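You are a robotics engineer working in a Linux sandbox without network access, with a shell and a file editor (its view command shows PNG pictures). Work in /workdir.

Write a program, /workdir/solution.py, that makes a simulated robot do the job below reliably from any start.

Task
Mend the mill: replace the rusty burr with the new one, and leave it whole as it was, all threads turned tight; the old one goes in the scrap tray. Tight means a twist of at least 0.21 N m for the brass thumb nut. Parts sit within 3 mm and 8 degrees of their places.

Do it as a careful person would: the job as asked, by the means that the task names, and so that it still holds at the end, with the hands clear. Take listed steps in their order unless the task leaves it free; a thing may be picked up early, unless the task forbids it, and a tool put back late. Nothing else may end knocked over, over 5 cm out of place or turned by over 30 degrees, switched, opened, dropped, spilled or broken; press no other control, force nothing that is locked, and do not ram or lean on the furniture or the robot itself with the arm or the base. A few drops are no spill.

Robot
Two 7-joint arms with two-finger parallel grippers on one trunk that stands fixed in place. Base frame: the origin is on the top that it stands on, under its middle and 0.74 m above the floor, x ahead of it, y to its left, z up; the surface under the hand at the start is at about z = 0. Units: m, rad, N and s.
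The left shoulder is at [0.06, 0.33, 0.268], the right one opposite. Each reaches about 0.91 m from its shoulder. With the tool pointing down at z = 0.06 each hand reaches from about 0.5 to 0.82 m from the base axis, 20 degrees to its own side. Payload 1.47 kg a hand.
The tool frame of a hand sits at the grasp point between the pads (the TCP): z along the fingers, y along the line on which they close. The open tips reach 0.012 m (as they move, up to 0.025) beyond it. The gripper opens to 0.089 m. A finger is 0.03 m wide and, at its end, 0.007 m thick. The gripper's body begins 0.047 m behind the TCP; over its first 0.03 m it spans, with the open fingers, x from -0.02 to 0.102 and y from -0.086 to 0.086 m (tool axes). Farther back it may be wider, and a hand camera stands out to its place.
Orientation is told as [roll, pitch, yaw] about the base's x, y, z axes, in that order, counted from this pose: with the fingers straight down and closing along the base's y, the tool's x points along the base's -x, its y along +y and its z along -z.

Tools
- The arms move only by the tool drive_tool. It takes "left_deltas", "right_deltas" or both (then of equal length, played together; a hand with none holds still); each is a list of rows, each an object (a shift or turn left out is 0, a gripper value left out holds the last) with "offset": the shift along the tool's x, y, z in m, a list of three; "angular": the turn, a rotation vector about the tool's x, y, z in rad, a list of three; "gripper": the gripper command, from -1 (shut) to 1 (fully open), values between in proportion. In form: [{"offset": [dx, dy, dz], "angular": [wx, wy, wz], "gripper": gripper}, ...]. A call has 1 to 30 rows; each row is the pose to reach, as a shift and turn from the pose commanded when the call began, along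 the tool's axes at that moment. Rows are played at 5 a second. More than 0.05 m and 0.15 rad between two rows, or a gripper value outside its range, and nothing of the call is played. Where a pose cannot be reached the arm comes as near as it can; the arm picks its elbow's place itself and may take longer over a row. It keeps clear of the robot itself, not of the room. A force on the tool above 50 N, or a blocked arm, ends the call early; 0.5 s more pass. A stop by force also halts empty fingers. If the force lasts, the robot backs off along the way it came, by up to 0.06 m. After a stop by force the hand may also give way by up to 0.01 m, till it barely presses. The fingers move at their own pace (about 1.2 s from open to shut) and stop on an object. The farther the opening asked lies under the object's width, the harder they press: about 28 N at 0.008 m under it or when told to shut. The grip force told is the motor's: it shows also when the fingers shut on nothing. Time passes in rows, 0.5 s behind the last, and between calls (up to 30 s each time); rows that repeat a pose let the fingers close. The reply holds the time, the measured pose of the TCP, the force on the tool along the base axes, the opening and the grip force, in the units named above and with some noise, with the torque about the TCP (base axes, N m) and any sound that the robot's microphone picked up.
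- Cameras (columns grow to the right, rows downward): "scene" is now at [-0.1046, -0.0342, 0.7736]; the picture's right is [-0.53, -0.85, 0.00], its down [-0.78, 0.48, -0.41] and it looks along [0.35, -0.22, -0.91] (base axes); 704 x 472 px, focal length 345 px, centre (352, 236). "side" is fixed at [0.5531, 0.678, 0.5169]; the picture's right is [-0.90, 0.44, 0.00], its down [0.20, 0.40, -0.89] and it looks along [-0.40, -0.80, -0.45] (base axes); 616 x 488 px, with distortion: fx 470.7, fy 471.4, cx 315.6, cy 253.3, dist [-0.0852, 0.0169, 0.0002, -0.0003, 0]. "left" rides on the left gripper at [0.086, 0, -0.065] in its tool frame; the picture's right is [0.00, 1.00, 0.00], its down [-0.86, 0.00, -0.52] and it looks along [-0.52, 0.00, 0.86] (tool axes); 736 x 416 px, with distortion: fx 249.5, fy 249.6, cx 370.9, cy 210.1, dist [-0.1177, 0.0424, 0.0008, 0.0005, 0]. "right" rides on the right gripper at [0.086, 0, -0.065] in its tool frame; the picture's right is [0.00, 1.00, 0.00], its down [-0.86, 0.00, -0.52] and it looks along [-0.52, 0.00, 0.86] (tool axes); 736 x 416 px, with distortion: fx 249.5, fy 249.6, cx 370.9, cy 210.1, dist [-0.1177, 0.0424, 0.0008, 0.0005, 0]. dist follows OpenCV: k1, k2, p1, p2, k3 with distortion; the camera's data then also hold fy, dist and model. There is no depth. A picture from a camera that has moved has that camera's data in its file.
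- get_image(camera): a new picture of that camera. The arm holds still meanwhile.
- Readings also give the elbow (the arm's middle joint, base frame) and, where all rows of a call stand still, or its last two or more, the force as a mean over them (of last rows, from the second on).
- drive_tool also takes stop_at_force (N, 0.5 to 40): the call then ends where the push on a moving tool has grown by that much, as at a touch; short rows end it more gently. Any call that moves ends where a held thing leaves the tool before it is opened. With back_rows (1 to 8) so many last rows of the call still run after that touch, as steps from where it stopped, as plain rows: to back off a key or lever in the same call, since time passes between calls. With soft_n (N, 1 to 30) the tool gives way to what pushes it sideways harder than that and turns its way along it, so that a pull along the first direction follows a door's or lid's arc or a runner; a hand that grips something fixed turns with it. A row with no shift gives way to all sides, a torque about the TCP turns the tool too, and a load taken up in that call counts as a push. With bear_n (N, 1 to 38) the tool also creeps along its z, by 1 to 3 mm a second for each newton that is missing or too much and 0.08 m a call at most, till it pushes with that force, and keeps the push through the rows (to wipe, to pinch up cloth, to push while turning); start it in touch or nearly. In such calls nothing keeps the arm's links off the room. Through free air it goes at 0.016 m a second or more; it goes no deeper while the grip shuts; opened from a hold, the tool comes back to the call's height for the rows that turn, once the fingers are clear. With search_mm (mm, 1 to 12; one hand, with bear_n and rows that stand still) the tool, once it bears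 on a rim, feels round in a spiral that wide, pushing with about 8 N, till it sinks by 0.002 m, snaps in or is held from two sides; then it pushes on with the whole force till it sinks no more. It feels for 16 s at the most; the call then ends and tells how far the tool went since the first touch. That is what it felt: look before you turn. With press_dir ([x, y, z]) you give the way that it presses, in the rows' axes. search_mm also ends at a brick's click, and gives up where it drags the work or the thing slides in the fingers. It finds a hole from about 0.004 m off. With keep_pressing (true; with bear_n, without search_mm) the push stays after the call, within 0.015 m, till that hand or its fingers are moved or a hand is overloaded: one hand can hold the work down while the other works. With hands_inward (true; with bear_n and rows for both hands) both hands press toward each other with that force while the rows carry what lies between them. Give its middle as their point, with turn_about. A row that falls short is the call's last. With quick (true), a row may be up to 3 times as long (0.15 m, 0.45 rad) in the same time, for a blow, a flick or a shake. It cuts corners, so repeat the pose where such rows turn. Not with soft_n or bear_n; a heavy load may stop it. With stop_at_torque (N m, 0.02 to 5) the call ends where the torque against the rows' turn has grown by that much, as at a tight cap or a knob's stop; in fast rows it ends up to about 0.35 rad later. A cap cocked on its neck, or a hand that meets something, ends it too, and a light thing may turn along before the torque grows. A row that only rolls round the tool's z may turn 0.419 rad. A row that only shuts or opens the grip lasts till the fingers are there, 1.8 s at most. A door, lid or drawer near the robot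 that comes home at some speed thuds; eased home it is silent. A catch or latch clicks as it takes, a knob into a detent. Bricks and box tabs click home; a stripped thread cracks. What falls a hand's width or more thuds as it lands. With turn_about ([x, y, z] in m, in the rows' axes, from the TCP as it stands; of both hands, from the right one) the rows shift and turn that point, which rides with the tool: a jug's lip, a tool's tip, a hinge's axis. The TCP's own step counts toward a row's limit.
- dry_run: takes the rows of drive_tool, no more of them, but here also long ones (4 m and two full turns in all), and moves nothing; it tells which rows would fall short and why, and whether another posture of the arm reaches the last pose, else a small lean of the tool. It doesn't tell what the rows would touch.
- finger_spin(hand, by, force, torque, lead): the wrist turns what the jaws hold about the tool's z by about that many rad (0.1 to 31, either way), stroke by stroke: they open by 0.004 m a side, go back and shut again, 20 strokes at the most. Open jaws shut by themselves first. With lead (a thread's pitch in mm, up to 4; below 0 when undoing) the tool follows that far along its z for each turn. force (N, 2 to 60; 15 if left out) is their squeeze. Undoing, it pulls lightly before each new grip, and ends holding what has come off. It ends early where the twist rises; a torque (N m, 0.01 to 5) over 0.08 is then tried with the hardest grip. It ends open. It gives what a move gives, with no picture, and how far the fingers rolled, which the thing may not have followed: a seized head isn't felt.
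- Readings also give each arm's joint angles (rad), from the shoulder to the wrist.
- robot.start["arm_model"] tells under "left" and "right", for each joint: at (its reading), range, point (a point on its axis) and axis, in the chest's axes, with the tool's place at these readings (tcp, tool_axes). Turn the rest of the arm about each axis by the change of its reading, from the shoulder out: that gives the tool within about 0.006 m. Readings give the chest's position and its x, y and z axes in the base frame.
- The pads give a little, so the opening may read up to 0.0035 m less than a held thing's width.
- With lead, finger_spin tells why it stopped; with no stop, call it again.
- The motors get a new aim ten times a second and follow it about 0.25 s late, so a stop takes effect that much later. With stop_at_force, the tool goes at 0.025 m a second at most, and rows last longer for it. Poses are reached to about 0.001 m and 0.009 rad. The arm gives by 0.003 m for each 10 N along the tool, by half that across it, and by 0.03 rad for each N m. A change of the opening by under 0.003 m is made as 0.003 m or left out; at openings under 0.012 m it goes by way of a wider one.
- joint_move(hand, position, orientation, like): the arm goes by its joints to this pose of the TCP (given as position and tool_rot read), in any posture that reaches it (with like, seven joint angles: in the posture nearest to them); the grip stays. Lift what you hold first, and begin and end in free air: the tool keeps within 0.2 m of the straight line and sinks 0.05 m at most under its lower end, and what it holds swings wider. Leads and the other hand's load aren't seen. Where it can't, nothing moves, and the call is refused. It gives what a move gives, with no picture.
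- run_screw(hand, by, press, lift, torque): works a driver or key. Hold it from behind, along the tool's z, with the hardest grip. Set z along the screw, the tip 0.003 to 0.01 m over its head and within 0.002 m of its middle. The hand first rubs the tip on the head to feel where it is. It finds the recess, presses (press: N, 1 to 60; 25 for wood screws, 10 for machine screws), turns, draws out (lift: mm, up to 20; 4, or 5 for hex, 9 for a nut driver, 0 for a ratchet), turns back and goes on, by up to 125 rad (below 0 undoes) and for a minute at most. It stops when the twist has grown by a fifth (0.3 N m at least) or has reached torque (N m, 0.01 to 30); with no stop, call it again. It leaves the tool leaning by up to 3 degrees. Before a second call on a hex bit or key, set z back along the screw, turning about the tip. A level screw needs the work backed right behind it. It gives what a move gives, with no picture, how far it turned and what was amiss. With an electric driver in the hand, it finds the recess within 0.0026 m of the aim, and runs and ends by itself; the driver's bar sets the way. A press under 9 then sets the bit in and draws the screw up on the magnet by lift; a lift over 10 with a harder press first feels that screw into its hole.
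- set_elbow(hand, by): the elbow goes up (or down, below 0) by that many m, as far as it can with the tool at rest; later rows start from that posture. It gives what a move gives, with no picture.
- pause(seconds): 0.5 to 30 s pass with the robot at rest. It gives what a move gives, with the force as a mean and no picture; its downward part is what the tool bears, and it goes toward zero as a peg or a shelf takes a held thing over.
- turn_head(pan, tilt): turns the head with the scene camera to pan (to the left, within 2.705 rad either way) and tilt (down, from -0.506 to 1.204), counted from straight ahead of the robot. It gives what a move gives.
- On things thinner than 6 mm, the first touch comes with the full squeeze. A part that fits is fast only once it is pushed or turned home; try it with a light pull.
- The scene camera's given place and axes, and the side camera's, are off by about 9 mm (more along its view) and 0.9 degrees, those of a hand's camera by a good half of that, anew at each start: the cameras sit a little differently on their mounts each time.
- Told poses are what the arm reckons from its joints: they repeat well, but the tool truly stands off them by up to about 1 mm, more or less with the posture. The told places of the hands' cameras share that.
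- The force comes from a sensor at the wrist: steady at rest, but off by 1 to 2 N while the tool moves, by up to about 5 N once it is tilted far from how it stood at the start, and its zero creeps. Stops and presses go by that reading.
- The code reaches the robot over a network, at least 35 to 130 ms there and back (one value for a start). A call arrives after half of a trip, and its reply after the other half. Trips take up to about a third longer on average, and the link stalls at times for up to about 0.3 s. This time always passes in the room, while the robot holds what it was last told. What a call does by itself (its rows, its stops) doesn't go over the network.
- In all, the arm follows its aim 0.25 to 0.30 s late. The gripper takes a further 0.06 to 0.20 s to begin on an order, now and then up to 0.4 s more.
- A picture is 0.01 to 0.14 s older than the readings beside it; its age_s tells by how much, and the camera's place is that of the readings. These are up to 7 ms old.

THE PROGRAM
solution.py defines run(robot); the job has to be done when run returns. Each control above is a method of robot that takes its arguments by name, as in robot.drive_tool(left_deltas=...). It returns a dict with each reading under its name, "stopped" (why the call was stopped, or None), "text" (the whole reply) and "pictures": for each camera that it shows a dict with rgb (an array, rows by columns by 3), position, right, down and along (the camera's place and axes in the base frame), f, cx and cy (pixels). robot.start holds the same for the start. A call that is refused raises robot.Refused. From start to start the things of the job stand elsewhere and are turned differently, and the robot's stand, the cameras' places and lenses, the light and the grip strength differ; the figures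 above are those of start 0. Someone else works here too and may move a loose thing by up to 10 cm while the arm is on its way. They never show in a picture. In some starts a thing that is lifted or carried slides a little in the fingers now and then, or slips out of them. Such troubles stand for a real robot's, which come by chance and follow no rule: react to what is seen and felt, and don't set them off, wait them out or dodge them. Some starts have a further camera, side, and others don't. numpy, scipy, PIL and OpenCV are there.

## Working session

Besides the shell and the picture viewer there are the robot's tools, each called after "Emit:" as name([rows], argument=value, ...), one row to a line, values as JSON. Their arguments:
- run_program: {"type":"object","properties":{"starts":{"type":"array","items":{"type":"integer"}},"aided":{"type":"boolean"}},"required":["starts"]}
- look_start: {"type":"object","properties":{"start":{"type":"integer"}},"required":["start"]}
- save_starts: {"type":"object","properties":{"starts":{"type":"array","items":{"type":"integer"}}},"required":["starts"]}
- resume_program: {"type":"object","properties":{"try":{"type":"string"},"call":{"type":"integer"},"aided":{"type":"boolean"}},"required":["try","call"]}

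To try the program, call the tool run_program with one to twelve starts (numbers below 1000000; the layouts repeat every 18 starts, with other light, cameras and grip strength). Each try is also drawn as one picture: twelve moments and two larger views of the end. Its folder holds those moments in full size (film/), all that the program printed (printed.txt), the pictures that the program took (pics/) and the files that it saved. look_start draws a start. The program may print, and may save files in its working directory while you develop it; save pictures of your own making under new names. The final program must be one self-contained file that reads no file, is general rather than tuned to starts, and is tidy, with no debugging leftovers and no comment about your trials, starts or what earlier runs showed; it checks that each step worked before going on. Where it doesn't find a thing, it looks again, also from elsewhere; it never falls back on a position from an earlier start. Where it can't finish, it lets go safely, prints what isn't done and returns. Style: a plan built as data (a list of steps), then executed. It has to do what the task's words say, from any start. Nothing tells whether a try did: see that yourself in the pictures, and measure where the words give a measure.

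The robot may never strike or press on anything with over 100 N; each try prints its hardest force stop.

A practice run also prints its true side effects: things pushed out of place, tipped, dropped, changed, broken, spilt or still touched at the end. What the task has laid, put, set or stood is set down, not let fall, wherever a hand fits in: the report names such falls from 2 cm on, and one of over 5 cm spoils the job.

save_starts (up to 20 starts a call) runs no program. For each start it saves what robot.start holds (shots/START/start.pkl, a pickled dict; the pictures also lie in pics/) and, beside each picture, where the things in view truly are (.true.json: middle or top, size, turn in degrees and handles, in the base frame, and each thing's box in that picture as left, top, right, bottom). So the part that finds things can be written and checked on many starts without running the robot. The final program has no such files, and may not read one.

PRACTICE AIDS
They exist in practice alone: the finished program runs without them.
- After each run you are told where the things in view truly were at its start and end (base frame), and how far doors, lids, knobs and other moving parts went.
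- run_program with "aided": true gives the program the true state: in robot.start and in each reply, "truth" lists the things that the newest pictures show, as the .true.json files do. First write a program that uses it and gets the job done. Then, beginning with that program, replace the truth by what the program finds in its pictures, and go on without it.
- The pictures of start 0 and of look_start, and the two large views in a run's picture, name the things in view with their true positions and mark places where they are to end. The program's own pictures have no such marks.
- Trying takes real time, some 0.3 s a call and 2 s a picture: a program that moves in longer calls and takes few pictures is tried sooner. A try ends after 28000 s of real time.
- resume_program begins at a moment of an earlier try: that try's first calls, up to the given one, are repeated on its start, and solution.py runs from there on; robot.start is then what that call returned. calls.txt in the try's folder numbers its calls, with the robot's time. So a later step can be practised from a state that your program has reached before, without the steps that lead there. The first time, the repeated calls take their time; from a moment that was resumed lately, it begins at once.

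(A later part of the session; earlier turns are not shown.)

```bash
cd /workdir; ls; ls dev; wc -l src/*.py; cat src/f_job.py
```

```text
dev
pics
runs
shots
solution.py
src
start0
v
D.pkl
cal.pkl
cal.py
cams.pkl
cases.json
col.py
dims.py
e1.py
e10.py
e11.py
e12.py
e2.py
e3.py
e4.py
e5.py
e6.py
e7.py
e8.py
e9.py
ed.py
fitdims.py
fix7.npy
hooks.py
inject.py
lay.py
lib0.py
lib1.py
mk.sh
mont.py
off.py
pr.sh
show.py
src_013
src_014
src_015
sum.sh
t1.py
t10.py
t11.py
t12.py
t13.py
t14.py
t15.py
t16.py
t17.py
t18.py
t19.py
t2.py
t20.py
t21.py
t22.py
t23.py
t24.py
t25.py
t3.py
t4.py
t5.py
t6.py
t7.py
t8.py
t9.py
vis0.py
  239 src/a_geom.py
   88 src/b_things.py
  346 src/c_view.py
  153 src/d_arm.py
  211 src/e_scene.py
  534 src/f_job.py
 1571 total


# ------------------------------------------------------------------ the job

SURVEY = [(0.40, -0.25, -0.2), (0.36, -0.5, 0.0), (0.36, 0.05, -0.6)]      # x, y and twist of the survey's views
WIDER_SURVEY = [(0.3, 0.12, -2.2), (0.5, -0.25, -2.2), (0.5, -0.4, 2.2), (0.3, -0.65, 2.2), (0.25, -0.6, 0.0)]
SURVEY_HEIGHT = 0.38
SEEN, SURE = 0.3, 0.42  # how well a fit has to be borne out: where the thing is expected, and anywhere
STROKE = 5.4            # how far the wrist turns the nut at a time
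ADVANCE = PITCH * STROKE / (2 * math.pi)
TIGHT = 0.31            # N m
HANDOVER = Pose((0.30, -0.17, 0.35), np.array([[0.0, 1, 0], [1, 0, 0], [0, 0, -1]]))        # the crank, upside down
ON_KNOB = Pose((KNOB + 0.016, 0, 0.021), np.array([[0.0, 0, -1], [-1, 0, 0], [0, 1, 0]]))   # the left tool on it
KNOB_HEIGHT = 0.039


class Job:
    def __init__(self, robot):
        self.robot, self.camera, self.scene = robot, Camera(), Scene()
        self.arm, self.left = Arm(robot, "right"), Arm(robot, "left")

    # ---- moving

    def route(self, goal):
        """Poses round the shoulder to the goal that are clear of everything; a part is carried as low as may be."""
        scene, arm = self.scene, self.arm
        arc = [pose.at_height(min(arm.aim.p[2], goal.p[2])) if scene.held else pose for pose in arm.arc(goal)]
        floors = [min(CLEAR_OF_PARTS, 0.025 + 0.4 * gap(pose.p, arm.aim.p)) for pose in arc]
        heights = [scene.cleared(pose, arm.opening, floor).p[2] for pose, floor in zip(arc, floors)]
        return through([arm.aim, *map(Pose.at_height, arc, ndimage.maximum_filter1d(heights, 3)), goal])

    def go(self, goal):
        self.arm.glide(self.route(goal))

    def first_in_reach(self, tools):
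        """The index of the first of these tool poses that the arm can get to."""
        for k, tool in enumerate(tools[:40]):
            way = approach(tool)
            arc = self.arm.arc(way[0], 0.24)
            if self.arm.reaches(arc[::3] + arc[-1:] + way):
                return k
        self.straighten()
        raise Setback("the arm cannot get there")

    def straighten(self):
        radius, azimuth, *_ = to_polar(self.arm.tool)
        goal = from_polar(np.clip(radius, 0.32, 0.42), azimuth, SURVEY_HEIGHT, 0.0)
        self.go(goal)
        self.arm.straighten(goal)

    # ---- seeing

    def view(self):
        picture = self.robot.get_image(camera="right")["pictures"]["right"]
        return View(self.camera, picture, self.arm.tool, self.arm.opening)

    def views_from(self, tools):
        views = []
        for tool in tools:
            way = self.route(tool)
            if self.arm.reaches(way):
                self.arm.glide(way)
                views.append(self.view())
        return views

    def sweep(self, places):
        """Views from high up; they also show more of the table."""
        self.straighten()
        views = self.views_from([plumb(x, y, SURVEY_HEIGHT, twist) for x, y, twist in places])
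        self.scene.table.learn(views, self.scene.bodies())
        return views

    def look_round(self, point, above=0.11):
        """Views of a point from three sides, from as near as is safe."""
        azimuth = bearing(point - SHOULDER)
        farthest = min(0.6, (self.scene.wall - 0.11 - SHOULDER[0]) / max(math.cos(azimuth), 0.1))
        radius = np.clip(gap(point, SHOULDER), 0.25, farthest)
        tools = [self.scene.cleared(from_polar(radius, azimuth, point[2] + above, twist), self.arm.opening)
                 for twist in ((-0.8, 0, 0.8) if radius < 0.27 else (-1.6, 0, 1.6))]
        return self.views_from(tools if self.arm.twist < 0 else tools[::-1])

    def candidates(self, thing, views, near):
        """Places where the views suggest that the thing may be: on the table, or on the mill."""
        scene, (_, middle, radius) = self.scene, thing.mark
        places = table_places(0.016 if thing.grips else middle[2], 0.005)
        places = places[scene.table.room(places) > -0.03 - radius]
        if thing.grips:
            steps = np.arange(-18, 19) * 0.005
            places = np.vstack([places, grid(steps, steps, np.arange(0.095, 0.19, 0.01)) + scene.where[MILL].p])
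        for shape, pose in scene.bodies(thing):
            places = places[shape.distance(pose.to_local(places)) > 0.004]
        doubt = 4 * np.maximum(0, -radius - scene.table.room(places))
        if near is not None:
            doubt += 0.3 * np.linalg.norm((places - near)[:, :2], axis=1)
        places = sightings(views, thing, places, scene.bodies(thing), 3, doubt)
        if thing is NEW_BURR and near is not None and gap(near, scene.where[MILL].p) < 0.07:
            places.extend(scene.where[MILL].to_world(ring(0.015, 0.125, 3)))    # steel mirrors the dark hopper
        return places

    def identify(self, thing, views, near):
        """Checks the candidates in the views, from close by unless it plainly stands there; returns a pose or None."""
        others, guesses = self.scene.bodies(thing), []
        for place in self.candidates(thing, views, near):
            nearest = sorted(views, key=lambda view: np.linalg.norm(view.eye.p - place))[:4]
            pose, credit = recognise(nearest, thing, place, others)
            if credit > SURE and pose.tilt < UPRIGHT:
                return pose
            guesses.append((-credit, pose.to_world(thing.mark[1]) if credit > SEEN else place, pose))
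            if credit > SURE:
                break
        for _, place, guess in cheapest(guesses, 2):
            if close := self.look_round(place):
                pose, credit = recognise(close, thing, place, others, [guess])
                if credit > SEEN:
                    return pose
        return None

    def search(self, thing, near=None, views=()):
        """Looks for a thing: in the given views, round where it was last and round the mill, then all over the table."""
        rounds = [lambda: views, lambda: self.look_round(near, 0.22) if near is not None else (),
                  lambda: self.look_round(self.scene.where[MILL].p, 0.3), lambda: self.sweep(SURVEY),
                  lambda: self.sweep(WIDER_SURVEY)]
        for look in rounds:
            if (seen := look()) and (pose := self.identify(thing, seen, near)):
                return pose
        raise Setback(f"the {thing.name} is not to be seen")

    def find(self, thing):
        if thing not in self.scene.where:
            self.scene.record(thing, self.search(thing, self.scene.lost.get(thing)))
            self.scene.table.learn((), self.scene.bodies())
        return self.scene.where[thing]

    def measure(self, view, thing, play, axes=np.eye(3)):
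        scene = self.scene
        others = scene.bodies(thing) + (scene.held.body(view.tool @ scene.in_hand) if scene.held else [])
        return track([view], thing, scene.where[thing], play, others, axes)

    def confirm_mill(self, view, slack=0.0):
        """Measures the mill anew, taking a shift under slack for noise; if it is not there, looks for it."""
        old = self.scene.where[MILL]
        pose, credit = self.measure(view, MILL, ON_TABLE)
        if credit < SEEN:
            self.scene.move_mill(self.search(MILL, old.p))
            raise Setback("the mill is not where it was")
        if max(apart(pose, old) * np.array([1, 0.06])) > slack:
            self.scene.move_mill(pose)
        return self.scene.where[MILL]

    def confirm(self, thing, least=SEEN):
        """Measures a thing anew where it should be; if it is not there, forgets it."""
        scene, view = self.scene, self.view()
        if scene.on_spindle(thing):
            self.confirm_mill(view, 0.0015)
            pose, credit = self.measure(view, thing, SAGGING if thing is CRANK else ON_SPINDLE, scene.where[thing].R)
        else:
            pose, credit = self.measure(view, thing, ON_TABLE)
        if credit < (least / 2 if scene.on_mill(thing) else least):
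            scene.forget(thing)
            raise Setback(f"the {thing.name} is not where it was")
        scene.record(thing, pose)
        return scene.where[thing]

    def check_hold(self, view):
        """Measures how the part sits in the fingers; a tilt too small to be sure of is left out."""
        scene = self.scene
        before = view.tool @ scene.in_hand
        pose, credit = track([view], scene.held, before, IN_HAND, (), view.tool.R)
        if np.linalg.norm(between(before.R[:, 2], pose.R[:, 2])) < 0.045:
            pose, credit = track([view], scene.held, before, IN_HAND * (1, 1, 1, 0, 0, 1), (), view.tool.R)
        if credit > SEEN:
            scene.in_hand = view.tool.inverse() @ pose

    # ---- handling

    def grasp(self, thing, goal=None, by_sight=True):
        """Closes the fingers on a thing, following it by sight on the way down."""
        scene, arm = self.scene, self.arm
        planned = self.find(thing)
        grasps = scene.grasps(thing, goal)
        tool, grip = grasps[self.first_in_reach([tool for tool, _ in grasps])]
        arm.set_jaws(grip.width + JAW_PLAY)
        self.go(approach(tool)[0])
        for stage in (1, 2):
            pose = self.confirm(thing, SEEN / stage) if by_sight else planned
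            tool = tool.shifted(pose.to_world(grip.middle) - planned.to_world(grip.middle))
            if grip.across or math.sin(pose.tilt) > UPRIGHT:
                tool = tool.turned(rotvec(pose.R @ planned.R.T) * UP, pose.to_world(grip.middle))
            planned = pose
            blocked = arm.touch(approach(tool)[stage], 6, 0.005) and apart(arm.tool, tool)[0] > 0.005
            if blocked:
                break
        else:
            arm.set_jaws(0)
        if blocked or not -0.004 < arm.opening - grip.width < 0.003:
            scene.missed.append(tool)
            scene.forget(thing)
            raise Setback(f"the fingers did not get hold of the {thing.name}")

    def take(self, thing):
        """Notes that the thing between the fingers now goes with the hand."""
        scene, arm = self.scene, self.arm
        scene.held, scene.in_hand, arm.hold = thing, arm.tool.inverse() @ scene.where.pop(thing), arm.opening

    def pick(self, thing, goal=None):
        scene, arm = self.scene, self.arm
        self.find(thing)
        if thing is NUT and scene.on_mill(NUT) and not scene.on_spindle(NUT):
            self.lay_aside(CRANK)
        self.grasp(thing, goal)
        if thing is NUT and scene.on_spindle(NUT):
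            self.undo_thread()
        lift = scene.way_out(thing)
        self.take(thing)
        if arm.touch(arm.aim.shifted(lift), 12, 0.005):
            raise Setback(f"the {thing.name} is caught")
        if thing is CRANK and scene.in_hand.tilt < math.pi - OVERTURNED:
            self.turn_over()

    def release(self):
        """Opens the fingers and draws the hand back."""
        scene, arm = self.scene, self.arm
        scene.record(scene.held, arm.tool @ scene.in_hand)
        scene.held = None
        arm.set_jaws(arm.opening + JAW_PLAY)
        arm.follow(through(approach(arm.aim)[::-1], step=0.02))

    def set_down(self, spots):
        """Sets the held thing down, upright if it can be, and sees where it has come to rest."""
        scene, arm, thing = self.scene, self.arm, self.scene.held
        self.check_hold(self.view())
        tools = scene.placings(spots, arm.opening)
        tool = tools[self.first_in_reach(tools)]
        self.go(tool.raised(0.025))
        if not arm.touch(tool.raised(-0.015), 3):
            raise Setback(f"the {thing.name} did not touch down")
        self.release()
        pose = scene.where[thing]
        if pose.tilt < 0.6:
            scene.record(thing, pose.turned(between(pose.R[:, 2], UP)).at_height(0))
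        try:
            self.confirm(thing)
        except Setback:
            self.find(thing)
        if tool.R[2, 2] > -0.95:
            self.straighten()

    def turn_over(self):
        """Has the left hand roll the crank, which hangs upside down, and takes it back upright."""
        scene, arm, left, hold = self.scene, self.arm, self.left, HANDOVER @ ON_KNOB
        self.check_hold(self.view())
        self.go(HANDOVER @ scene.in_hand.inverse())
        try:
            left.set_jaws(KNOB_HEIGHT + JAW_PLAY)
            left.swing(hold.advanced(-0.08), SURVEY_HEIGHT)
            left.touch(hold, 6, 0.005)
            left.set_jaws(0)
            if abs(left.opening - KNOB_HEIGHT) > 0.004:
                raise Setback("the left hand did not get hold of the crank")
            self.release()
            scene.forget(CRANK)
            left.hold = left.opening
            left.roll(math.pi, 0.2)
            scene.record(CRANK, left.tool @ ON_KNOB.inverse())
            self.grasp(CRANK, by_sight=False)
            self.take(CRANK)
        finally:
            left.set_jaws(KNOB_HEIGHT + JAW_PLAY)
            left.line(left.aim.advanced(-0.08))
            self.park_left_arm()

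    def take_upright(self, thing, goal=None):
        """Gets a thing into the hand so that it hangs upright from a plumb tool, by its first grip."""
        scene = self.scene
        for _ in range(5):
            self.pick(thing, goal)
            pivot = scene.in_hand.to_world(thing.pivot)
            if math.pi - scene.in_hand.tilt < UPRIGHT and math.hypot(*pivot[:2]) < 0.01 and pivot[2] < 0.027:
                return
            self.set_down(scene.free_spots(self.arm.tool.p))
        raise Setback(f"the {thing.name} will not stand upright")

    def hover(self, goals):
        """Carries the part to just above the spindle, lined up with the handiest of its poses on the mill."""
        scene, above = self.scene, SPINDLE_TOP + 0.012
        goal = min(goals, key=lambda goal: strain(scene.where[MILL] @ goal @ scene.in_hand.inverse()))
        self.go(scene.where[MILL] @ goal.at_height(above) @ scene.in_hand.inverse())
        view = self.view()
        self.check_hold(view)
        if math.pi - scene.in_hand.tilt > 2 * UPRIGHT:
            raise Setback(f"the {scene.held.name} has tilted in the fingers")
        tool = self.confirm_mill(view) @ goal @ scene.in_hand.inverse()
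        self.arm.settle(tool.raised(above - goal.p[2]))
        return tool

    def lower(self, tool, tolerance):
        """Lowers the part till it bears, feeling for the hole if it stays too high."""
        arm = self.arm
        for feel in (True, True, False):
            arm.touch(Pose(np.append(arm.aim.p[:2], tool.p[2] - 0.005), arm.aim.R), 4)
            if arm.tool.p[2] < tool.p[2] + tolerance:
                return
            if feel:
                arm.drive([{}] * 3, bear_n=5, search_mm=3)
        raise Setback(f"the {self.scene.held.name} does not go down")

    def check_seat(self, part):
        self.confirm(part)
        if not self.scene.is_seated(part):
            raise Setback(f"the {part.name} is not in its place")

    # ---- the thread

    def regrip(self, twist, rise=0.0):
        """Takes the nut anew, with the wrist wound to this twist, and notes that it will move by rise."""
        scene, arm, (grip,) = self.scene, self.arm, NUT.grips
        x, y, z = scene.where[NUT].to_world(grip.middle)
        arm.set_jaws(grip.width + 0.01)
        arm.roll(twist - arm.twist)
        arm.line(plumb(x, y, z + tip_reach(grip.width) - grip.bite, arm.twist))
        arm.set_jaws(0)
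        if abs(arm.opening - grip.width) > 0.003:
            scene.forget(NUT)
            raise Setback("the thumb nut is not between the fingers")
        scene.where[NUT] = scene.where[NUT].at_height(np.clip(scene.where[NUT].p[2] + rise, SEAT[NUT], SPINDLE_TOP))

    def is_caught(self):
        """Whether the thread holds the nut against a light pull."""
        start = self.arm.aim
        caught = self.arm.touch(start.raised(0.005), 4, 0.002)
        if caught:
            self.arm.line(start)
        return caught

    def undo_thread(self):
        scene, arm = self.scene, self.arm
        for stroke in range(14):
            start = arm.aim
            if not self.is_caught():
                scene.where[NUT] = scene.where[NUT].shifted(arm.aim.p - start.p)
                return
            self.regrip(-STROKE / 2, ADVANCE)
            slowly = 0 if stroke else 0.2
            if (slowly and arm.roll(slowly, 0.02)) or arm.roll(STROKE - slowly, rise=ADVANCE):
                break
        raise Setback("the thumb nut does not come off")

    def offer_nut(self):
        """Presses the nut lightly on the spindle and turns it by a stroke; tells whether the thread has taken it."""
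        scene, arm = self.scene, self.arm
        wound = scene.where[MILL].inverse() @ plumb(*scene.where[MILL].p, STROKE / 2) @ scene.in_hand
        tool = self.hover([standing(0, 0, SPINDLE_TOP, wound.yaw)])
        self.lower(tool, 0.002)
        arm.drive([{}] * 5, bear_n=3)
        for angles in np.linspace(0, -STROKE, 41)[1:].reshape(2, -1):
            arm.follow([tool.at_height(arm.aim.p[2]).turned(by * UP, scene.where[MILL].p) for by in angles], bear_n=3)
        return self.is_caught()

    # ---- the steps of the plan

    def park_left_arm(self):
        self.left.swing(from_polar(0.3, 0.62, 0.44, -2.2, shoulder=self.left.shoulder), 0.44)

    def survey(self):
        """Finds the mill, sets the camera's mount right on it, and finds the tray and the new burr."""
        self.scene = scene = Scene()
        arm = self.arm
        arm.line(arm.aim.at_height(max(arm.aim.p[2], SURVEY_HEIGHT)))
        views = self.sweep(SURVEY + (WIDER_SURVEY if self.camera.mount else []))
        mill = spot_mill(views)
        if mill is None:
            raise Setback("the mill is not to be seen")
        arm.set_jaws(0.05)
        for height, twist in ((0.31, 2.0), (0.24, 0.0), (0.205, -2.0)):
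            arm.swing(plumb(*mill.p[:2], height, twist), height)
            views.append(self.view())
            mill = centre_on_nut(views, mill)
            if views[-1].patch("brass", mill.to_world((SEAT[NUT] + 0.011) * UP), 0.016) is None:
                raise Setback("the thumb nut is not to be seen")
        mill, quality = fit(views, whole_mill(mill), mill, ON_TABLE, (), (10, 8, 6, 4, 3, 3, 2, 1.5), calibrate=True)
        if quality < 0.45:
            raise Setback("the mill is not seen clearly")
        scene.where = {MILL: mill} | {part: mill.raised(SEAT[part]) for part in (OLD_BURR, CRANK, NUT)}
        scene.table = Table(views, scene.bodies())
        for thing in (TRAY, NEW_BURR):
            scene.record(thing, self.search(thing, views=views))
        scene.table = Table(views, scene.bodies())

    def lay_aside(self, thing):
        scene = self.scene
        if not scene.on_table(thing):
            self.pick(thing)
            self.set_down(scene.free_spots(self.arm.tool.p))
        if not scene.on_table(thing):
            raise Setback(f"the {thing.name} is not on the table")

    def scrap(self, thing):
        scene = self.scene
        if not scene.in_tray(thing):
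            self.take_upright(thing)
            self.go(plumb(*scene.where[TRAY].p[:2], 0.18, 0.0))
            try:
                self.confirm(TRAY)
            except Setback:
                self.find(TRAY)
            self.set_down([scene.where[TRAY].p + TRAY_FLOOR * UP])
        if not scene.in_tray(thing):
            raise Setback(f"the {thing.name} is not in the tray")

    def seat_burr(self, burr):
        self.take_upright(burr)
        self.lower(self.hover([standing(0, 0, SEAT[burr], k * burr.period) for k in range(6)]), 0.004)
        self.release()
        self.arm.line(self.arm.aim.at_height(0.2))
        self.check_seat(burr)

    def seat_crank(self):
        """Puts the crank on the burr's hexagon and turns both to where the crank stood, taking up the play."""
        scene, arm = self.scene, self.arm
        self.take_upright(CRANK, scene.where[MILL].raised(SEAT[CRANK]))
        offset = wrap(scene.where[NEW_BURR].yaw - scene.where[MILL].yaw, NEW_BURR.period)
        self.lower(self.hover([standing(0, 0, SEAT[CRANK], offset)]), 0.004)
        mill = scene.where[MILL]
        stops = [arm.aim] + [arm.aim.turned((by - offset) * UP, mill.p) for by in (-0.035, 0.105, 0.02)]
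        arm.follow(through(stops, angle_step=0.03), stop_at_torque=0.3)
        scene.record(NEW_BURR, mill.raised(SEAT[NEW_BURR]))
        self.release()
        self.check_seat(CRANK)

    def start_nut(self):
        """Sets the nut on the spindle and turns it till the thread holds it."""
        scene, arm = self.scene, self.arm
        if scene.on_mill(NUT) and not scene.on_spindle(NUT):
            self.lay_aside(NUT)
        if not scene.is_seated(CRANK):
            self.seat_crank()
        self.take_upright(NUT)
        for _ in range(3):
            if self.offer_nut():
                self.release()
                return
        raise Setback("the thread does not take the thumb nut")

    def tighten(self):
        """Runs the nut down, and twists it till it has twice borne the torque."""
        scene, arm, borne = self.scene, self.arm, 0
        self.grasp(NUT)
        for _ in range(12):
            self.regrip(STROKE / 2, -ADVANCE)
            near = scene.where[NUT].p[2] < SEAT[NUT] + 2 * ADVANCE
            if arm.roll(-STROKE, 0.12 if near else 0.4, -ADVANCE, stop_at_torque=0.1):
                break
        for _ in range(8):
            self.regrip(1.0)
            borne += arm.roll(-0.5, 0.02, stop_at_torque=TIGHT) and "torque" in arm.stop
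            if borne == 2:
                arm.set_jaws(0.05)
                arm.line(arm.aim.at_height(0.24))
                return
        raise Setback("the thumb nut does not get tight")

    def inspect(self):
        scene = self.scene
        self.go(plumb(*scene.where[MILL].p[:2], 0.24, 0.0))
        for part in (CRANK, NUT):
            self.check_seat(part)
        if abs(wrap(scene.where[CRANK].yaw - scene.where[MILL].yaw)) > math.radians(8):
            raise Setback("the crank does not stand as it stood")

    def withdraw(self):
        self.go(plumb(*self.arm.tool.p[:2], SURVEY_HEIGHT, 0.0))

    # ---- when things go wrong

    def empty_hand(self):
        """Finds out whether the part is still in the hand, gets the hand clear, and sets the part down."""
        scene, arm = self.scene, self.arm
        if scene.held:
            arm.set_jaws(0)
            arm.hold = arm.opening if arm.opening > 0.005 else None
            if not arm.hold:
                scene.lost[scene.held], scene.held = arm.tool.p * (1, 1, 0), None
        if not scene.held:
            arm.set_jaws(max(arm.opening + JAW_PLAY, 0.05))
        rise = min(0.05, scene.cleared(arm.aim, arm.opening, 0.025).p[2] - arm.aim.p[2])
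        blocked = rise > 0.001 and arm.touch(arm.aim.raised(rise), 15, 0.005)
        if scene.held and blocked:
            self.release()
        elif scene.held:
            self.set_down(scene.free_spots(arm.tool.p))

    def attempt(self, action, *things):
        """Carries out a step; after each setback it empties the hand, finds what is lost and takes the step up again."""
        for number in range(10):
            try:
                if number:
                    self.empty_hand()
                    for thing in list(self.scene.lost):
                        self.find(thing)
                action(self, *things)
                return True
            except (Setback, self.robot.Refused) as setback:
                print(f"setback: {setback}")
        return False

    def let_go(self):
        self.scene.lost.clear()
        self.attempt(Job.empty_hand)
        self.attempt(Job.withdraw)


PLAN = [
    ("move the left arm out of the way", Job.park_left_arm),
    ("find the mill, the scrap tray and the new burr", Job.survey),
    ("unscrew the thumb nut and lay it aside", Job.lay_aside, NUT),
    ("lift the crank off and lay it aside", Job.lay_aside, CRANK),
    ("put the rusty burr in the scrap tray", Job.scrap, OLD_BURR),
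    ("put the new burr on the spindle", Job.seat_burr, NEW_BURR),
    ("put the crank back on", Job.seat_crank),
    ("start the thumb nut on its thread", Job.start_nut),
    ("screw the thumb nut tight", Job.tighten),
    ("check that the mill is whole", Job.inspect),
    ("take the hand away", Job.withdraw),
]


def run(robot):
    job = Job(robot)
    for number, (_, action, *things) in enumerate(PLAN):
        if not job.attempt(action, *things):
            job.let_go()
            print("Not done: " + "; ".join(step[0] for step in PLAN[number:]))
            return
    print("The mill is mended.")
```

```bash
cd /workdir; cat src/d_arm.py
```

```text
# ------------------------------------------------------------------ moving an arm

SHOULDERS = {"left": np.array([0.06, 0.33, 0.0]), "right": np.array([0.06, -0.33, 0.0])}
SHOULDER = SHOULDERS["right"]
WIDE_OPEN = 0.089


class Setback(Exception):
    """Something did not go as planned; the step can be taken up again."""


def to_polar(tool, shoulder=SHOULDER):
    """Radius, azimuth, height, twist and lean of a tool; at twist 0 its camera is on the far side."""
    azimuth, lean = bearing(tool.p - shoulder), between(-UP, tool.R[:, 2])
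    twist = wrap(bearing(turn(-lean) @ tool.R[:, 0]) - azimuth)
    return np.array([gap(tool.p, shoulder), azimuth, tool.p[2], twist, *(turn(-azimuth * UP) @ lean)[:2]])


def from_polar(radius, azimuth, z, twist, lean_x=0.0, lean_y=0.0, shoulder=SHOULDER):
    R = turn(azimuth * UP) @ turn([lean_x, lean_y, 0]) @ turn((twist + math.pi) * UP) @ FINGERS_DOWN
    return Pose(shoulder + radius * level(azimuth) + z * UP, R)


def plumb(x, y, z, twist):
    return from_polar(gap((x, y), SHOULDER), bearing(np.array([x, y]) - SHOULDER[:2]), z, twist)


def straight(start, goal, step=0.045, angle_step=0.14):
    distance, angle = apart(start, goal)
    count, by = max(1, math.ceil(distance / step), math.ceil(angle / angle_step)), rotvec(start.R.T @ goal.R)
    return [Pose(start.p + (goal.p - start.p) * k / count, start.R @ turn(by * k / count)) for k in range(1, count + 1)]


def through(stops, **steps):
    legs = [leg for leg in itertools.pairwise(stops) if max(apart(*leg)) > 1e-4]
    return [pose for leg in legs for pose in straight(*leg, **steps)] or stops[-1:]


class Arm:
    """One arm: where its tool is, where it was last told to be, and the ways of moving it."""

    def __init__(self, robot, hand):
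        self.robot, self.hand, self.shoulder = robot, hand, SHOULDERS[hand]
        self.hold = None        # the width of what it carries
        self.note(robot.start)
        self.aim = self.tool

    def note(self, reply):
        R = Rotation.from_euler("xyz", reply[self.hand + "_tool_rot"]).as_matrix() @ FINGERS_DOWN
        self.tool = Pose(reply[self.hand + "_position"], R)
        self.opening = reply[self.hand + "_width"]
        self.stop = reply.get("stopped") or ""
        wrist = reply[self.hand + "_joint angles"][6] * (1 if self.hand == "left" else -1)
        self.twist = wrist + wrap(to_polar(self.tool, self.shoulder)[3] - wrist)

    def rows(self, poses):
        """The poses as rows, with turns that run on past half a turn."""
        rows, before = [], np.zeros(3)
        for step in (self.aim.inverse() @ pose for pose in poses):
            by = rotvec(step.R)
            before = min(by, by - 2 * math.pi * unit(by), key=lambda option: np.linalg.norm(option - before))
            rows.append({"offset": step.p.tolist(), "angular": before.tolist()})
        return rows

    def drive(self, rows, **options):
        """Plays rows; tells whether they ended short of the last one."""
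        step = Pose(rows[-1].get("offset", (0, 0, 0)), turn(rows[-1].get("angular", (0, 0, 0))))
        reply = self.robot.drive_tool(**{self.hand + "_deltas": rows}, **options)
        self.note(reply)
        self.aim = self.aim @ step
        distance, angle = apart(self.tool, self.aim)
        short = bool(self.stop) or distance > 0.005 + 0.015 * np.linalg.norm(step.p) or angle > 0.06
        if short or "bear_n" in options:
            self.aim = self.tool
        elif distance > 0.002 and not options:
            self.aim = Pose(self.tool.p, self.aim.R)
        if self.hold and (abs(self.opening - self.hold) > 0.004 or "left the tool" in self.stop):
            raise Setback("the part slipped in the fingers")
        return short

    def follow(self, poses, **options):
        """Goes through the poses, in calls of at most 30 rows and under half a turn; tells whether it was stopped."""
        while poses:
            count = 1
            while count < min(30, len(poses)) and apart(self.aim, poses[count])[1] < 2.9:
                count += 1
            if self.drive(self.rows(poses[:count]), **options):
                return True
            poses = poses[count:]
        return False

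    def glide(self, poses):
        if self.follow(poses):
            raise Setback(f"the {self.hand} hand did not get where it should")

    def line(self, goal):
        self.glide(straight(self.aim, goal))

    def settle(self, goal):
        """Goes to a pose close by, and makes up for what the arm then lacks."""
        self.line(goal)
        if gap(self.tool.p, goal.p) > 0.0008:
            self.line(self.aim.shifted(goal.p - self.tool.p))

    def touch(self, goal, force, step=0.003):
        """Moves gently toward the goal; tells whether it met something."""
        return self.follow(straight(self.aim, goal, step), stop_at_force=force)

    def arc(self, goal, height=0.0):
        """Poses round the shoulder from above the hand to above the goal, at least this high; drawn in if far out."""
        start, end = to_polar(self.aim, self.shoulder), to_polar(goal, self.shoulder)
        start[3] = self.twist + wrap(start[3] - self.twist)
        start[2], end[2] = max(start[2], height), max(end[2], height)
        by, radius = end - start, max(start[0], end[0])
        inset = np.clip(radius - 0.5, 0, 0.15 * min(1, abs(by[1]) + abs(by[3])))
        length = math.hypot(abs(by[0]) + math.pi * inset, by[2], by[1] * radius)
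        angle = abs(by[1] + by[3]) + math.hypot(*by[4:]) + abs(by[1]) * max(math.hypot(*start[4:]), math.hypot(*end[4:]))
        shares = np.linspace(0, 1, 1 + max(1, math.ceil(length / 0.04), math.ceil(angle / 0.13)))
        path = start + np.outer(shares, by)
        path[:, 0] -= inset * np.sin(math.pi * shares)
        return [from_polar(*place, self.shoulder) for place in path]

    def swing(self, goal, height):
        self.glide(through([self.aim, *self.arc(goal, height), goal]))

    def reaches(self, poses):
        poses = poses[::-1][::math.ceil(len(poses) / 30)][::-1]
        return "every row is in reach" in self.robot.dry_run(**{self.hand + "_deltas": self.rows(poses)})["text"]

    def straighten(self, goal):
        """Goes by the joints to a plumb pose, with the elbow up and in line."""
        _, azimuth, _, twist, *_ = to_polar(goal, self.shoulder)
        side = 1 if self.hand == "left" else -1
        orientation = Rotation.from_matrix(goal.R @ FINGERS_DOWN).as_euler("xyz").tolist()
        self.note(self.robot.joint_move(hand=self.hand, position=goal.p.tolist(), orientation=orientation,
                                        like=[-side * azimuth, -0.4, 0, 2.2, 0, 1.4, side * twist]))
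        self.aim = goal if apart(self.tool, goal)[0] < 0.003 else self.tool

    def set_jaws(self, opening):
        self.hold, rows = None, [{"gripper": min(1.0, opening / WIDE_OPEN * 2 - 1)}]
        if self.drive(rows):
            self.drive(rows)

    def roll(self, by, step=0.4, rise=0.0, **options):
        """Turns the tool about itself, anticlockwise as seen from behind; tells whether it was stopped."""
        count = max(1, math.ceil(abs(by) / step))
        for done in range(0, count, 30):
            shares = np.arange(1, min(30, count - done) + 1) / count
            if self.drive([{"offset": [0, 0, -rise * k], "angular": [0, 0, -by * k]} for k in shares], **options):
                return True
        return False
```

```bash
cd /workdir; cat src/e_scene.py src/b_things.py
```

```text
# ------------------------------------------------------------------ what is where, and where the hand fits

UPRIGHT = 0.15          # a thing tilted less than this stands
OVERTURNED = 2.3        # and one tilted more than this is upside down
CLEAR_OF_ALL = 0.29     # nothing on the table is taller
CLEAR_OF_PARTS = 0.065  # no loose part is taller
JAW_PLAY = 0.018        # how much wider than a part the jaws open


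def approach(grasp):
    """The poses on the way to a grasp; backwards, they are the way from it."""
    return [grasp.raised(0.04).advanced(-0.08), grasp.raised(0.04), grasp]


def strain(tool):
    """How awkward a tool pose is for the arm."""
    twist, wrist = abs(to_polar(tool)[3]), gap(tool.advanced(-0.25).p, SHOULDER)
    return 0.05 * twist + 2 * max(0, twist - 2.6) + 25 * max(0, 0.21 - wrist, wrist - 0.68)


class Scene:
    """The poses of the things as last seen, the one that the hand holds, and those that are missing."""

    def __init__(self):
        self.where = {}
        self.lost = {}          # where each missing thing was last known to be
        self.held = None        # the thing in the hand,
        self.in_hand = None     # and its pose in the tool frame
        self.missed = []        # tool poses at which a grasp failed
        self.table = Table()
        self.wall = 0.70        # the wall behind the table is no nearer

    def bodies(self, *but):
        bodies = [(thing.shape, pose) for thing, pose in self.where.items() if thing not in but]
        return bodies + ([(SPINDLE, self.where[MILL])] if MILL in self.where and MILL not in but else [])

    def record(self, thing, pose):
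        """Notes where a thing is; a part is taken to rest on what it is close to, and to stand if it nearly does."""
        self.where[thing] = pose
        self.lost.pop(thing, None)
        self.wall = max(self.wall, self.corners(thing)[:, 0].max())
        if not thing.grips:
            return
        seated = abs(pose.p[2] - SEAT[thing]) < 0.003
        if self.corners(thing)[:, 2].min() < 0.012:
            self.where[thing] = pose = standing(*pose.p, pose.yaw) if pose.tilt < 2 * UPRIGHT else pose
            self.where[thing] = pose.raised(TRAY_FLOOR * self.in_tray(thing) - self.corners(thing)[:, 2].min())
        elif self.on_spindle(thing) and (seated or thing is not CRANK):
            self.where[thing] = standing(*self.where[MILL].p[:2], SEAT[thing] if seated else pose.p[2], pose.yaw)

    def corners(self, thing):
        return self.where[thing].to_world(thing.shape.corners)

    def forget(self, thing):
        self.lost[thing] = self.where.pop(thing).p

    def move_mill(self, pose):
        """Takes a new pose of the mill, and of the parts that sit on it."""
        old = self.where[MILL]
        pose = pose.turned((wrap(pose.yaw - old.yaw, MILL.period) + old.yaw - pose.yaw) * UP)
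        for thing in [thing for thing in self.where if thing is MILL or self.on_mill(thing)]:
            self.where[thing] = pose @ old.inverse() @ self.where[thing]

    def on_mill(self, thing):
        return self.where[thing].to_world(thing.shape.middle)[2] > MILL_TOP

    def on_spindle(self, thing):
        pose = self.where[thing]
        return gap(pose.p, self.where[MILL].p) < 0.006 and pose.tilt < 2 * UPRIGHT

    def is_seated(self, part):
        return self.on_spindle(part) and abs(self.where[part].p[2] - SEAT[part]) < 0.001

    def in_tray(self, thing):
        middle = self.where[thing].to_world(thing.shape.middle)
        return TRAY in self.where and bool((abs(self.where[TRAY].to_local(middle)) < (0.05, 0.04, 0.04)).all())

    def on_table(self, thing):
        """Whether a thing rests on the bare table, out of the way."""
        corners = self.corners(thing)
        return corners[:, 2].min() < 0.003 and clearance(corners + 0.02 * UP, self.bodies(thing)) > 0.008

    def way_out(self, thing):
        """The shift that lifts a thing free: off the spindle, or out of the hopper and away from what is in it."""
        pose = self.where[thing]
        if not self.on_mill(thing):
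            return 0.03 * UP
        aside = (pose.p - self.where[MILL].p) * (1, 1, 0)
        rise = max(0.02, SPINDLE_TOP + 0.01 - pose.p[2])
        return rise * UP + (0.02 * unit(aside) if np.linalg.norm(aside) > 0.015 else 0)

    def hand(self, tool, opening):
        """Points of the hand and of what it holds."""
        points = [finger_points(round(opening, 3)), WRIST]
        return tool.to_world(np.vstack(points + ([self.in_hand.to_world(self.held.shape.corners)] if self.held else [])))

    def room(self, points):
        """How far the points keep from the wall and from things that are not known, such as the leaflet."""
        beside = np.where(points[:, 2] < CLEAR_OF_ALL, self.table.room(points), 0.1)
        return min(beside.min(), self.wall - points[:, 0].max())

    def cleared(self, tool, opening, floor=CLEAR_OF_PARTS):
        """The tool pose, raised till the hand is above the floor and well clear of everything."""
        points = self.hand(tool, opening)
        rise = max(0, (np.where(self.table.room(points) < 0.005, CLEAR_OF_ALL, floor) - points[:, 2]).max())
        while clearance(points + rise * UP, self.bodies()) < 0.025:
            rise += 0.01
        return tool.raised(rise)

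    def crowding(self, tool, opening, others):
        """What it costs that the hand comes close to other things at a pose and on the way to it."""
        points = np.vstack([pose.to_world(WRIST) for pose in approach(tool)]
                           + [tool.raised(0.03).to_world(finger_points(opening))])
        space, room = clearance(points, others), self.room(points)
        return 15 * max(0, 0.02 - space) + 300 * max(0, 0.003 - space) + 10 * max(0, 0.03 - room) + 40 * max(0, -room)

    @staticmethod
    def closings(grip, pose):
        """The lines on which the fingers can close on a grip."""
        axis = UP if pose.tilt < UPRIGHT else pose.R[:, 2]
        if grip.across:
            first, turns = pose.R @ grip.across, (0, math.pi)
        else:
            first = np.cross(UP, axis) if abs(axis[2]) < 0.999 else pose.R[:, 0]
            turns = np.arange(24) * math.pi / 12
        lines = [turn(angle * axis) @ unit(first - (first @ axis) * axis) for angle in turns]
        return [line for line in lines if abs(line[2]) < 0.4]

    def grasps(self, thing, goal=None):
        """Tool poses and grips by which to take a thing, best first: plumb if it stands, else leaning to right it."""
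        pose, others, found, ranked = self.where[thing], self.bodies(thing), [], []
        near = [body for body in self.bodies() if gap(body[1].p, pose.p) < 0.2]
        for grip in thing.grips:
            for line, lean in itertools.product(self.closings(grip, pose), np.arange(-6, 7) * 0.15):
                z = turn(lean * line) @ unit(line * line[2] - UP)
                tool = Pose(pose.to_world(grip.middle), np.column_stack([np.cross(line, z), line, z]))
                tool = tool.advanced(grip.bite - tip_reach(grip.width))
                if PALM.distance(tool.to_local(self.corners(thing))).min() > 0.004:
                    found.append((grip.cost + strain(tool) + self.grasp_cost(thing, grip, tool, lean, goal), tool, grip))
        for cost, tool, grip in cheapest(found, 120):
            if ranked and cost > cheapest(ranked, 12)[-1][0] and len(ranked) >= 12:
                break
            more, tool = self.eased(tool, grip, near)
            ranked.append((cost + more + self.crowding(tool, grip.width + JAW_PLAY, others), tool, grip))
        return [entry[1:] for entry in cheapest(ranked)]

    def grasp_cost(self, thing, grip, tool, lean, goal):
        """What a grasp leaves to be done before the thing can be carried upright to its goal."""
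        pose, second = self.where[thing], grip is not thing.grips[0]
        if pose.tilt < UPRIGHT:
            later = strain(goal @ pose.inverse() @ tool) if goal else 0
            return 0.7 * second + later + (0.8 + abs(lean) if lean else 0)
        axis = tool.R.T @ pose.R[:, 2]
        slant, cost = math.acos(np.clip(-axis[2], -1, 1)), abs(tool.R[2, 1]) + 0.3 * lean ** 2
        if pose.tilt > OVERTURNED and thing is CRANK:
            return cost + 3 * second + math.pi - slant
        slant -= thing.lying * (pose.tilt > OVERTURNED)
        return cost + 0.7 * (second != (pose.tilt > 1)) + 0.3 * slant + 4 * max(0, slant - (1.1 if axis[0] > 0 else 0.55))

    def eased(self, tool, grip, bodies):
        """Draws a grasp back, or to the pads' edge, as far as the fingers need; returns the cost and the pose."""
        fingers, options = np.vstack([finger_points(grip.width + more) for more in (0.002, JAW_PLAY)]), []
        for side, back in sorted(grid((0, -0.006, 0.006, -0.011, 0.011), np.arange(0, grip.bite, 0.002)).tolist(),
                                 key=lambda shift: abs(shift[0]) + shift[1]):
            pose = tool @ Pose((side, 0, -back))
            points = pose.to_world(fingers)
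            lack = max(0, 0.0004 - clearance(points, bodies), 0.0015 - points[:, 2].min())
            misses = sum(gap(pose.p, miss.p) < 0.004 and apart(pose, miss)[1] < 0.3 for miss in self.missed)
            options.append((50 * (abs(side) + back) + 300 * lack + misses, pose))
            if not lack and not misses:
                break
        return cheapest(options)[0]

    def free_spots(self, near):
        """A few places on the table with much room round them, within easy reach; right below, if that will do."""
        places = table_places(0.012, 0.02)
        places = places[abs(np.linalg.norm(places - SHOULDER, axis=1) - 0.41) < 0.12]
        inland, distance = self.table.room(places), np.linalg.norm(places - near, axis=1)
        room = np.min([inland] + [shape.distance(pose.to_local(places)) for shape, pose in self.bodies()], axis=0)
        score = np.minimum(room, 0.13) + 0.3 * np.minimum(inland, 0.25) - 0.1 * distance
        score += (room > 0.07) * (np.linalg.norm((places - near)[:, :2], axis=1) < 0.015)
        spots = []
        for _ in range(4):
            spots.append(places[score.argmax()] * (1, 1, 0))
            score[np.linalg.norm(places - spots[-1], axis=1) < 0.08] = -1
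        return spots

    def placings(self, spots, opening):
        """Tool poses that set the held thing down on one of the spots, best first: upright if it can be."""
        thing, others, found = self.held, self.bodies(), []
        righting = between(self.in_hand.R[:, 2], -UP)
        slant, wide = np.linalg.norm(righting), round(opening + JAW_PLAY, 3)
        rests = [(0, 0), (0.18, 0.3), (0.36, 0.6), (max(0, slant - 1.15), 3), (slant, 3.5)]
        if thing is not CRANK or abs(self.in_hand.R[1, 0]) > 0.8:
            rests += [(thing.lying + more, 2 + 2 * abs(more)) for more in (0, -0.15, 0.15)]
        for (rest, cost), (rank, spot), twist in itertools.product(rests, enumerate(spots), np.arange(-7, 8) * 0.37):
            if not -UPRIGHT < slant - rest < 1.2:
                continue
            tool = plumb(*spot, twist) @ Pose(R=turn(unit(righting) * (slant - rest)))
            part = tool @ self.in_hand
            tool = tool.shifted((spot - part.to_world(thing.shape.middle)) * (1, 1, 0))
            tool = tool.raised(spot[2] - part.to_world(thing.shape.corners)[:, 2].min())
            fall = max(0, spot[2] - self.hand(tool, opening)[:, 2].min())
            outward = level(bearing(spot - SHOULDER))
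            cost += 0.1 * rank + 40 * fall + 5 * (fall > 0.014) + 0.3 * (slant - rest) ** 2 + strain(tool)
            cost += 0.4 * max(0, tool.R[:, 2] @ outward) - 0.3 * part.R[:, 2] @ outward
            found.append((cost + 0.1 * abs(abs(twist) - 1.5) * (thing is CRANK), tool.raised(fall)))
        ranked = [(cost + self.crowding(tool, wide, others), tool) for cost, tool in cheapest(found, 150)]
        return [tool for _, tool in cheapest(ranked)]


# ------------------------------------------------------------------ the things of the job

@dataclass(eq=False)
class Grip:
    middle: tuple
    width: float
    bite: float             # how far the fingertips reach past its middle
    across: tuple = None    # the line on which the fingers must close, if it matters
    cost: float = 0.0       # above 0 for a grip in which the part may swing


@dataclass(eq=False)
class Thing:
    name: str
    shape: Shape
    mark: tuple             # colour, middle and radius of the patch by which it is spotted
    period: float           # the turn after which it looks the same; 0 if it always does
    grips: tuple = ()
    lying: float = 0.0      # its tilt when it lies on its side

    @property
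    def pivot(self):
        return self.grips[0].middle if self.grips else self.shape.middle

    def body(self, pose):
        return [(self.shape, pose)]


def burr(name, colour, mark):
    shape = Shape([cone(colour, 0.0007, 0.027, 0.0211, 0.0115), cone(colour, 0.027, 0.0463, 0.0115, crisp=True),
                   hexagon(colour, 0.0463, 0.0572, 0.0151)], cone(None, 0, 0.0573, 0.0041, crisp=True))
    return Thing(name, shape, (mark, (0, 0, 0.02), 0.015), math.pi / 3, (Grip((0, 0, 0.040), 0.023, 0.009),), 1.77)


NEW_BURR = burr("new burr", "grey", "steel")
OLD_BURR = burr("rusty burr", "rust", "rust")
NUT = Thing("thumb nut",
            Shape([cone("brass", 0, 0.005, 0.009), cone("brass", 0.005, 0.016, 0.015),
                   cone("brass", 0.016, 0.017, 0.015, 0.014, crisp=True)], cone(None, -0.0001, 0.0171, 0.004, crisp=True)),
            ("brass", (0, 0, 0.01), 0.012), 0, (Grip((0, 0, 0.011), 0.030, 0.009),), math.pi / 2)
KNOB = 0.0798
CRANK = Thing("crank",
              Shape([cone("black", 0, 0.014, 0.0158, crisp=True),
                     box("black", 0.012, 0.085, -0.0069, 0.0069, 0.0015, 0.0045),
                     cone("wood", 0.0045, 0.0244, 0.0052, 0.0118, KNOB), cone("wood", 0.0244, 0.0356, 0.0118, x=KNOB),
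                     cone("wood", 0.0356, 0.0406, 0.0118, 0.0073, KNOB)], hexagon(None, -0.0001, 0.0141, 0.0156)),
              ("wood", (KNOB, 0, 0.028), 0.011), 2 * math.pi,
              (Grip((0, 0, 0.007), 0.033, 0.005, (0, 1, 0)), Grip((KNOB, 0, 0.028), 0.023, 0.011, (1, 0, 0)),
               Grip((KNOB, 0, 0.028), 0.023, 0.011, (0, 1, 0), 1.5)),
              math.pi / 2)
MILL_TOP, SPINDLE_TOP = 0.0847, 0.165
MILL = Thing("mill",
             Shape([slab("dark", 0.0017, 0.0108, 0.0652, 0.0652), slab("dark", 0.0108, 0.0815, 0.052, 0.052),
                    slab("dark", 0.0815, MILL_TOP, 0.0625, 0.0625), cone("dark", MILL_TOP, 0.122, 0.025, 0.0548),
                    cone("dark", 0.122, 0.1242, 0.0548)], cone(None, 0.1, 0.1243, 0.023, 0.0497, crisp=True)),
             ("dark", (0, 0, 0.065), 0.06), math.pi / 2)
SPINDLE = Shape([cone("dark", 0.094, SPINDLE_TOP, 0.004)])
TRAY = Thing("scrap tray",
             Shape([basin("red", 0, 0.0248, 0.059, 0.049)], basin(None, 0.004, 0.0249, 0.0583, 0.0483)),
             ("red", (0, 0, 0.012), 0.075), math.pi)
TRAY_FLOOR = 0.004
SEAT = {OLD_BURR: 0.094, NEW_BURR: 0.094, CRANK: 0.140, NUT: 0.154}    # heights of the parts' feet on the mill
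PITCH = 0.00125


def tip_reach(opening):
    return float(np.interp(opening, (0, 0.02, 0.04, 0.06, 0.089), (0.0244, 0.0254, 0.0242, 0.0212, 0.0124)))


def finger_boxes(opening):
    """The fingers and their links in the tool frame."""
    tip, inner = tip_reach(opening), opening / 2
    pieces = ((0, 0.007, 0, 0.018), (0, 0.010, 0.018, 0.042), (0, 0.018, 0.040, 0.055), (-0.01, 0.042, 0.055, 0.085))
    return [box(None, -0.016, 0.016, *sorted((side * (inner + a), side * (inner + b))), tip - far, tip - near)
            for a, b, near, far in pieces for side in (-1, 1)]


PALM = box(None, -0.02, 0.104, -0.045, 0.045, -0.11, -0.047)
WRIST = np.vstack([lattice(solid, 0.02) for solid in (PALM, box(None, -0.04, 0.04, -0.065, 0.065, -0.15, -0.077),
                                                      box(None, -0.055, 0.055, -0.055, 0.055, -0.29, -0.15))])


@lru_cache
def finger_points(opening):
    boxes = finger_boxes(opening)
    return np.vstack([lattice(solid, 0.006 if k < 4 else 0.012) for k, solid in enumerate(boxes)])
```

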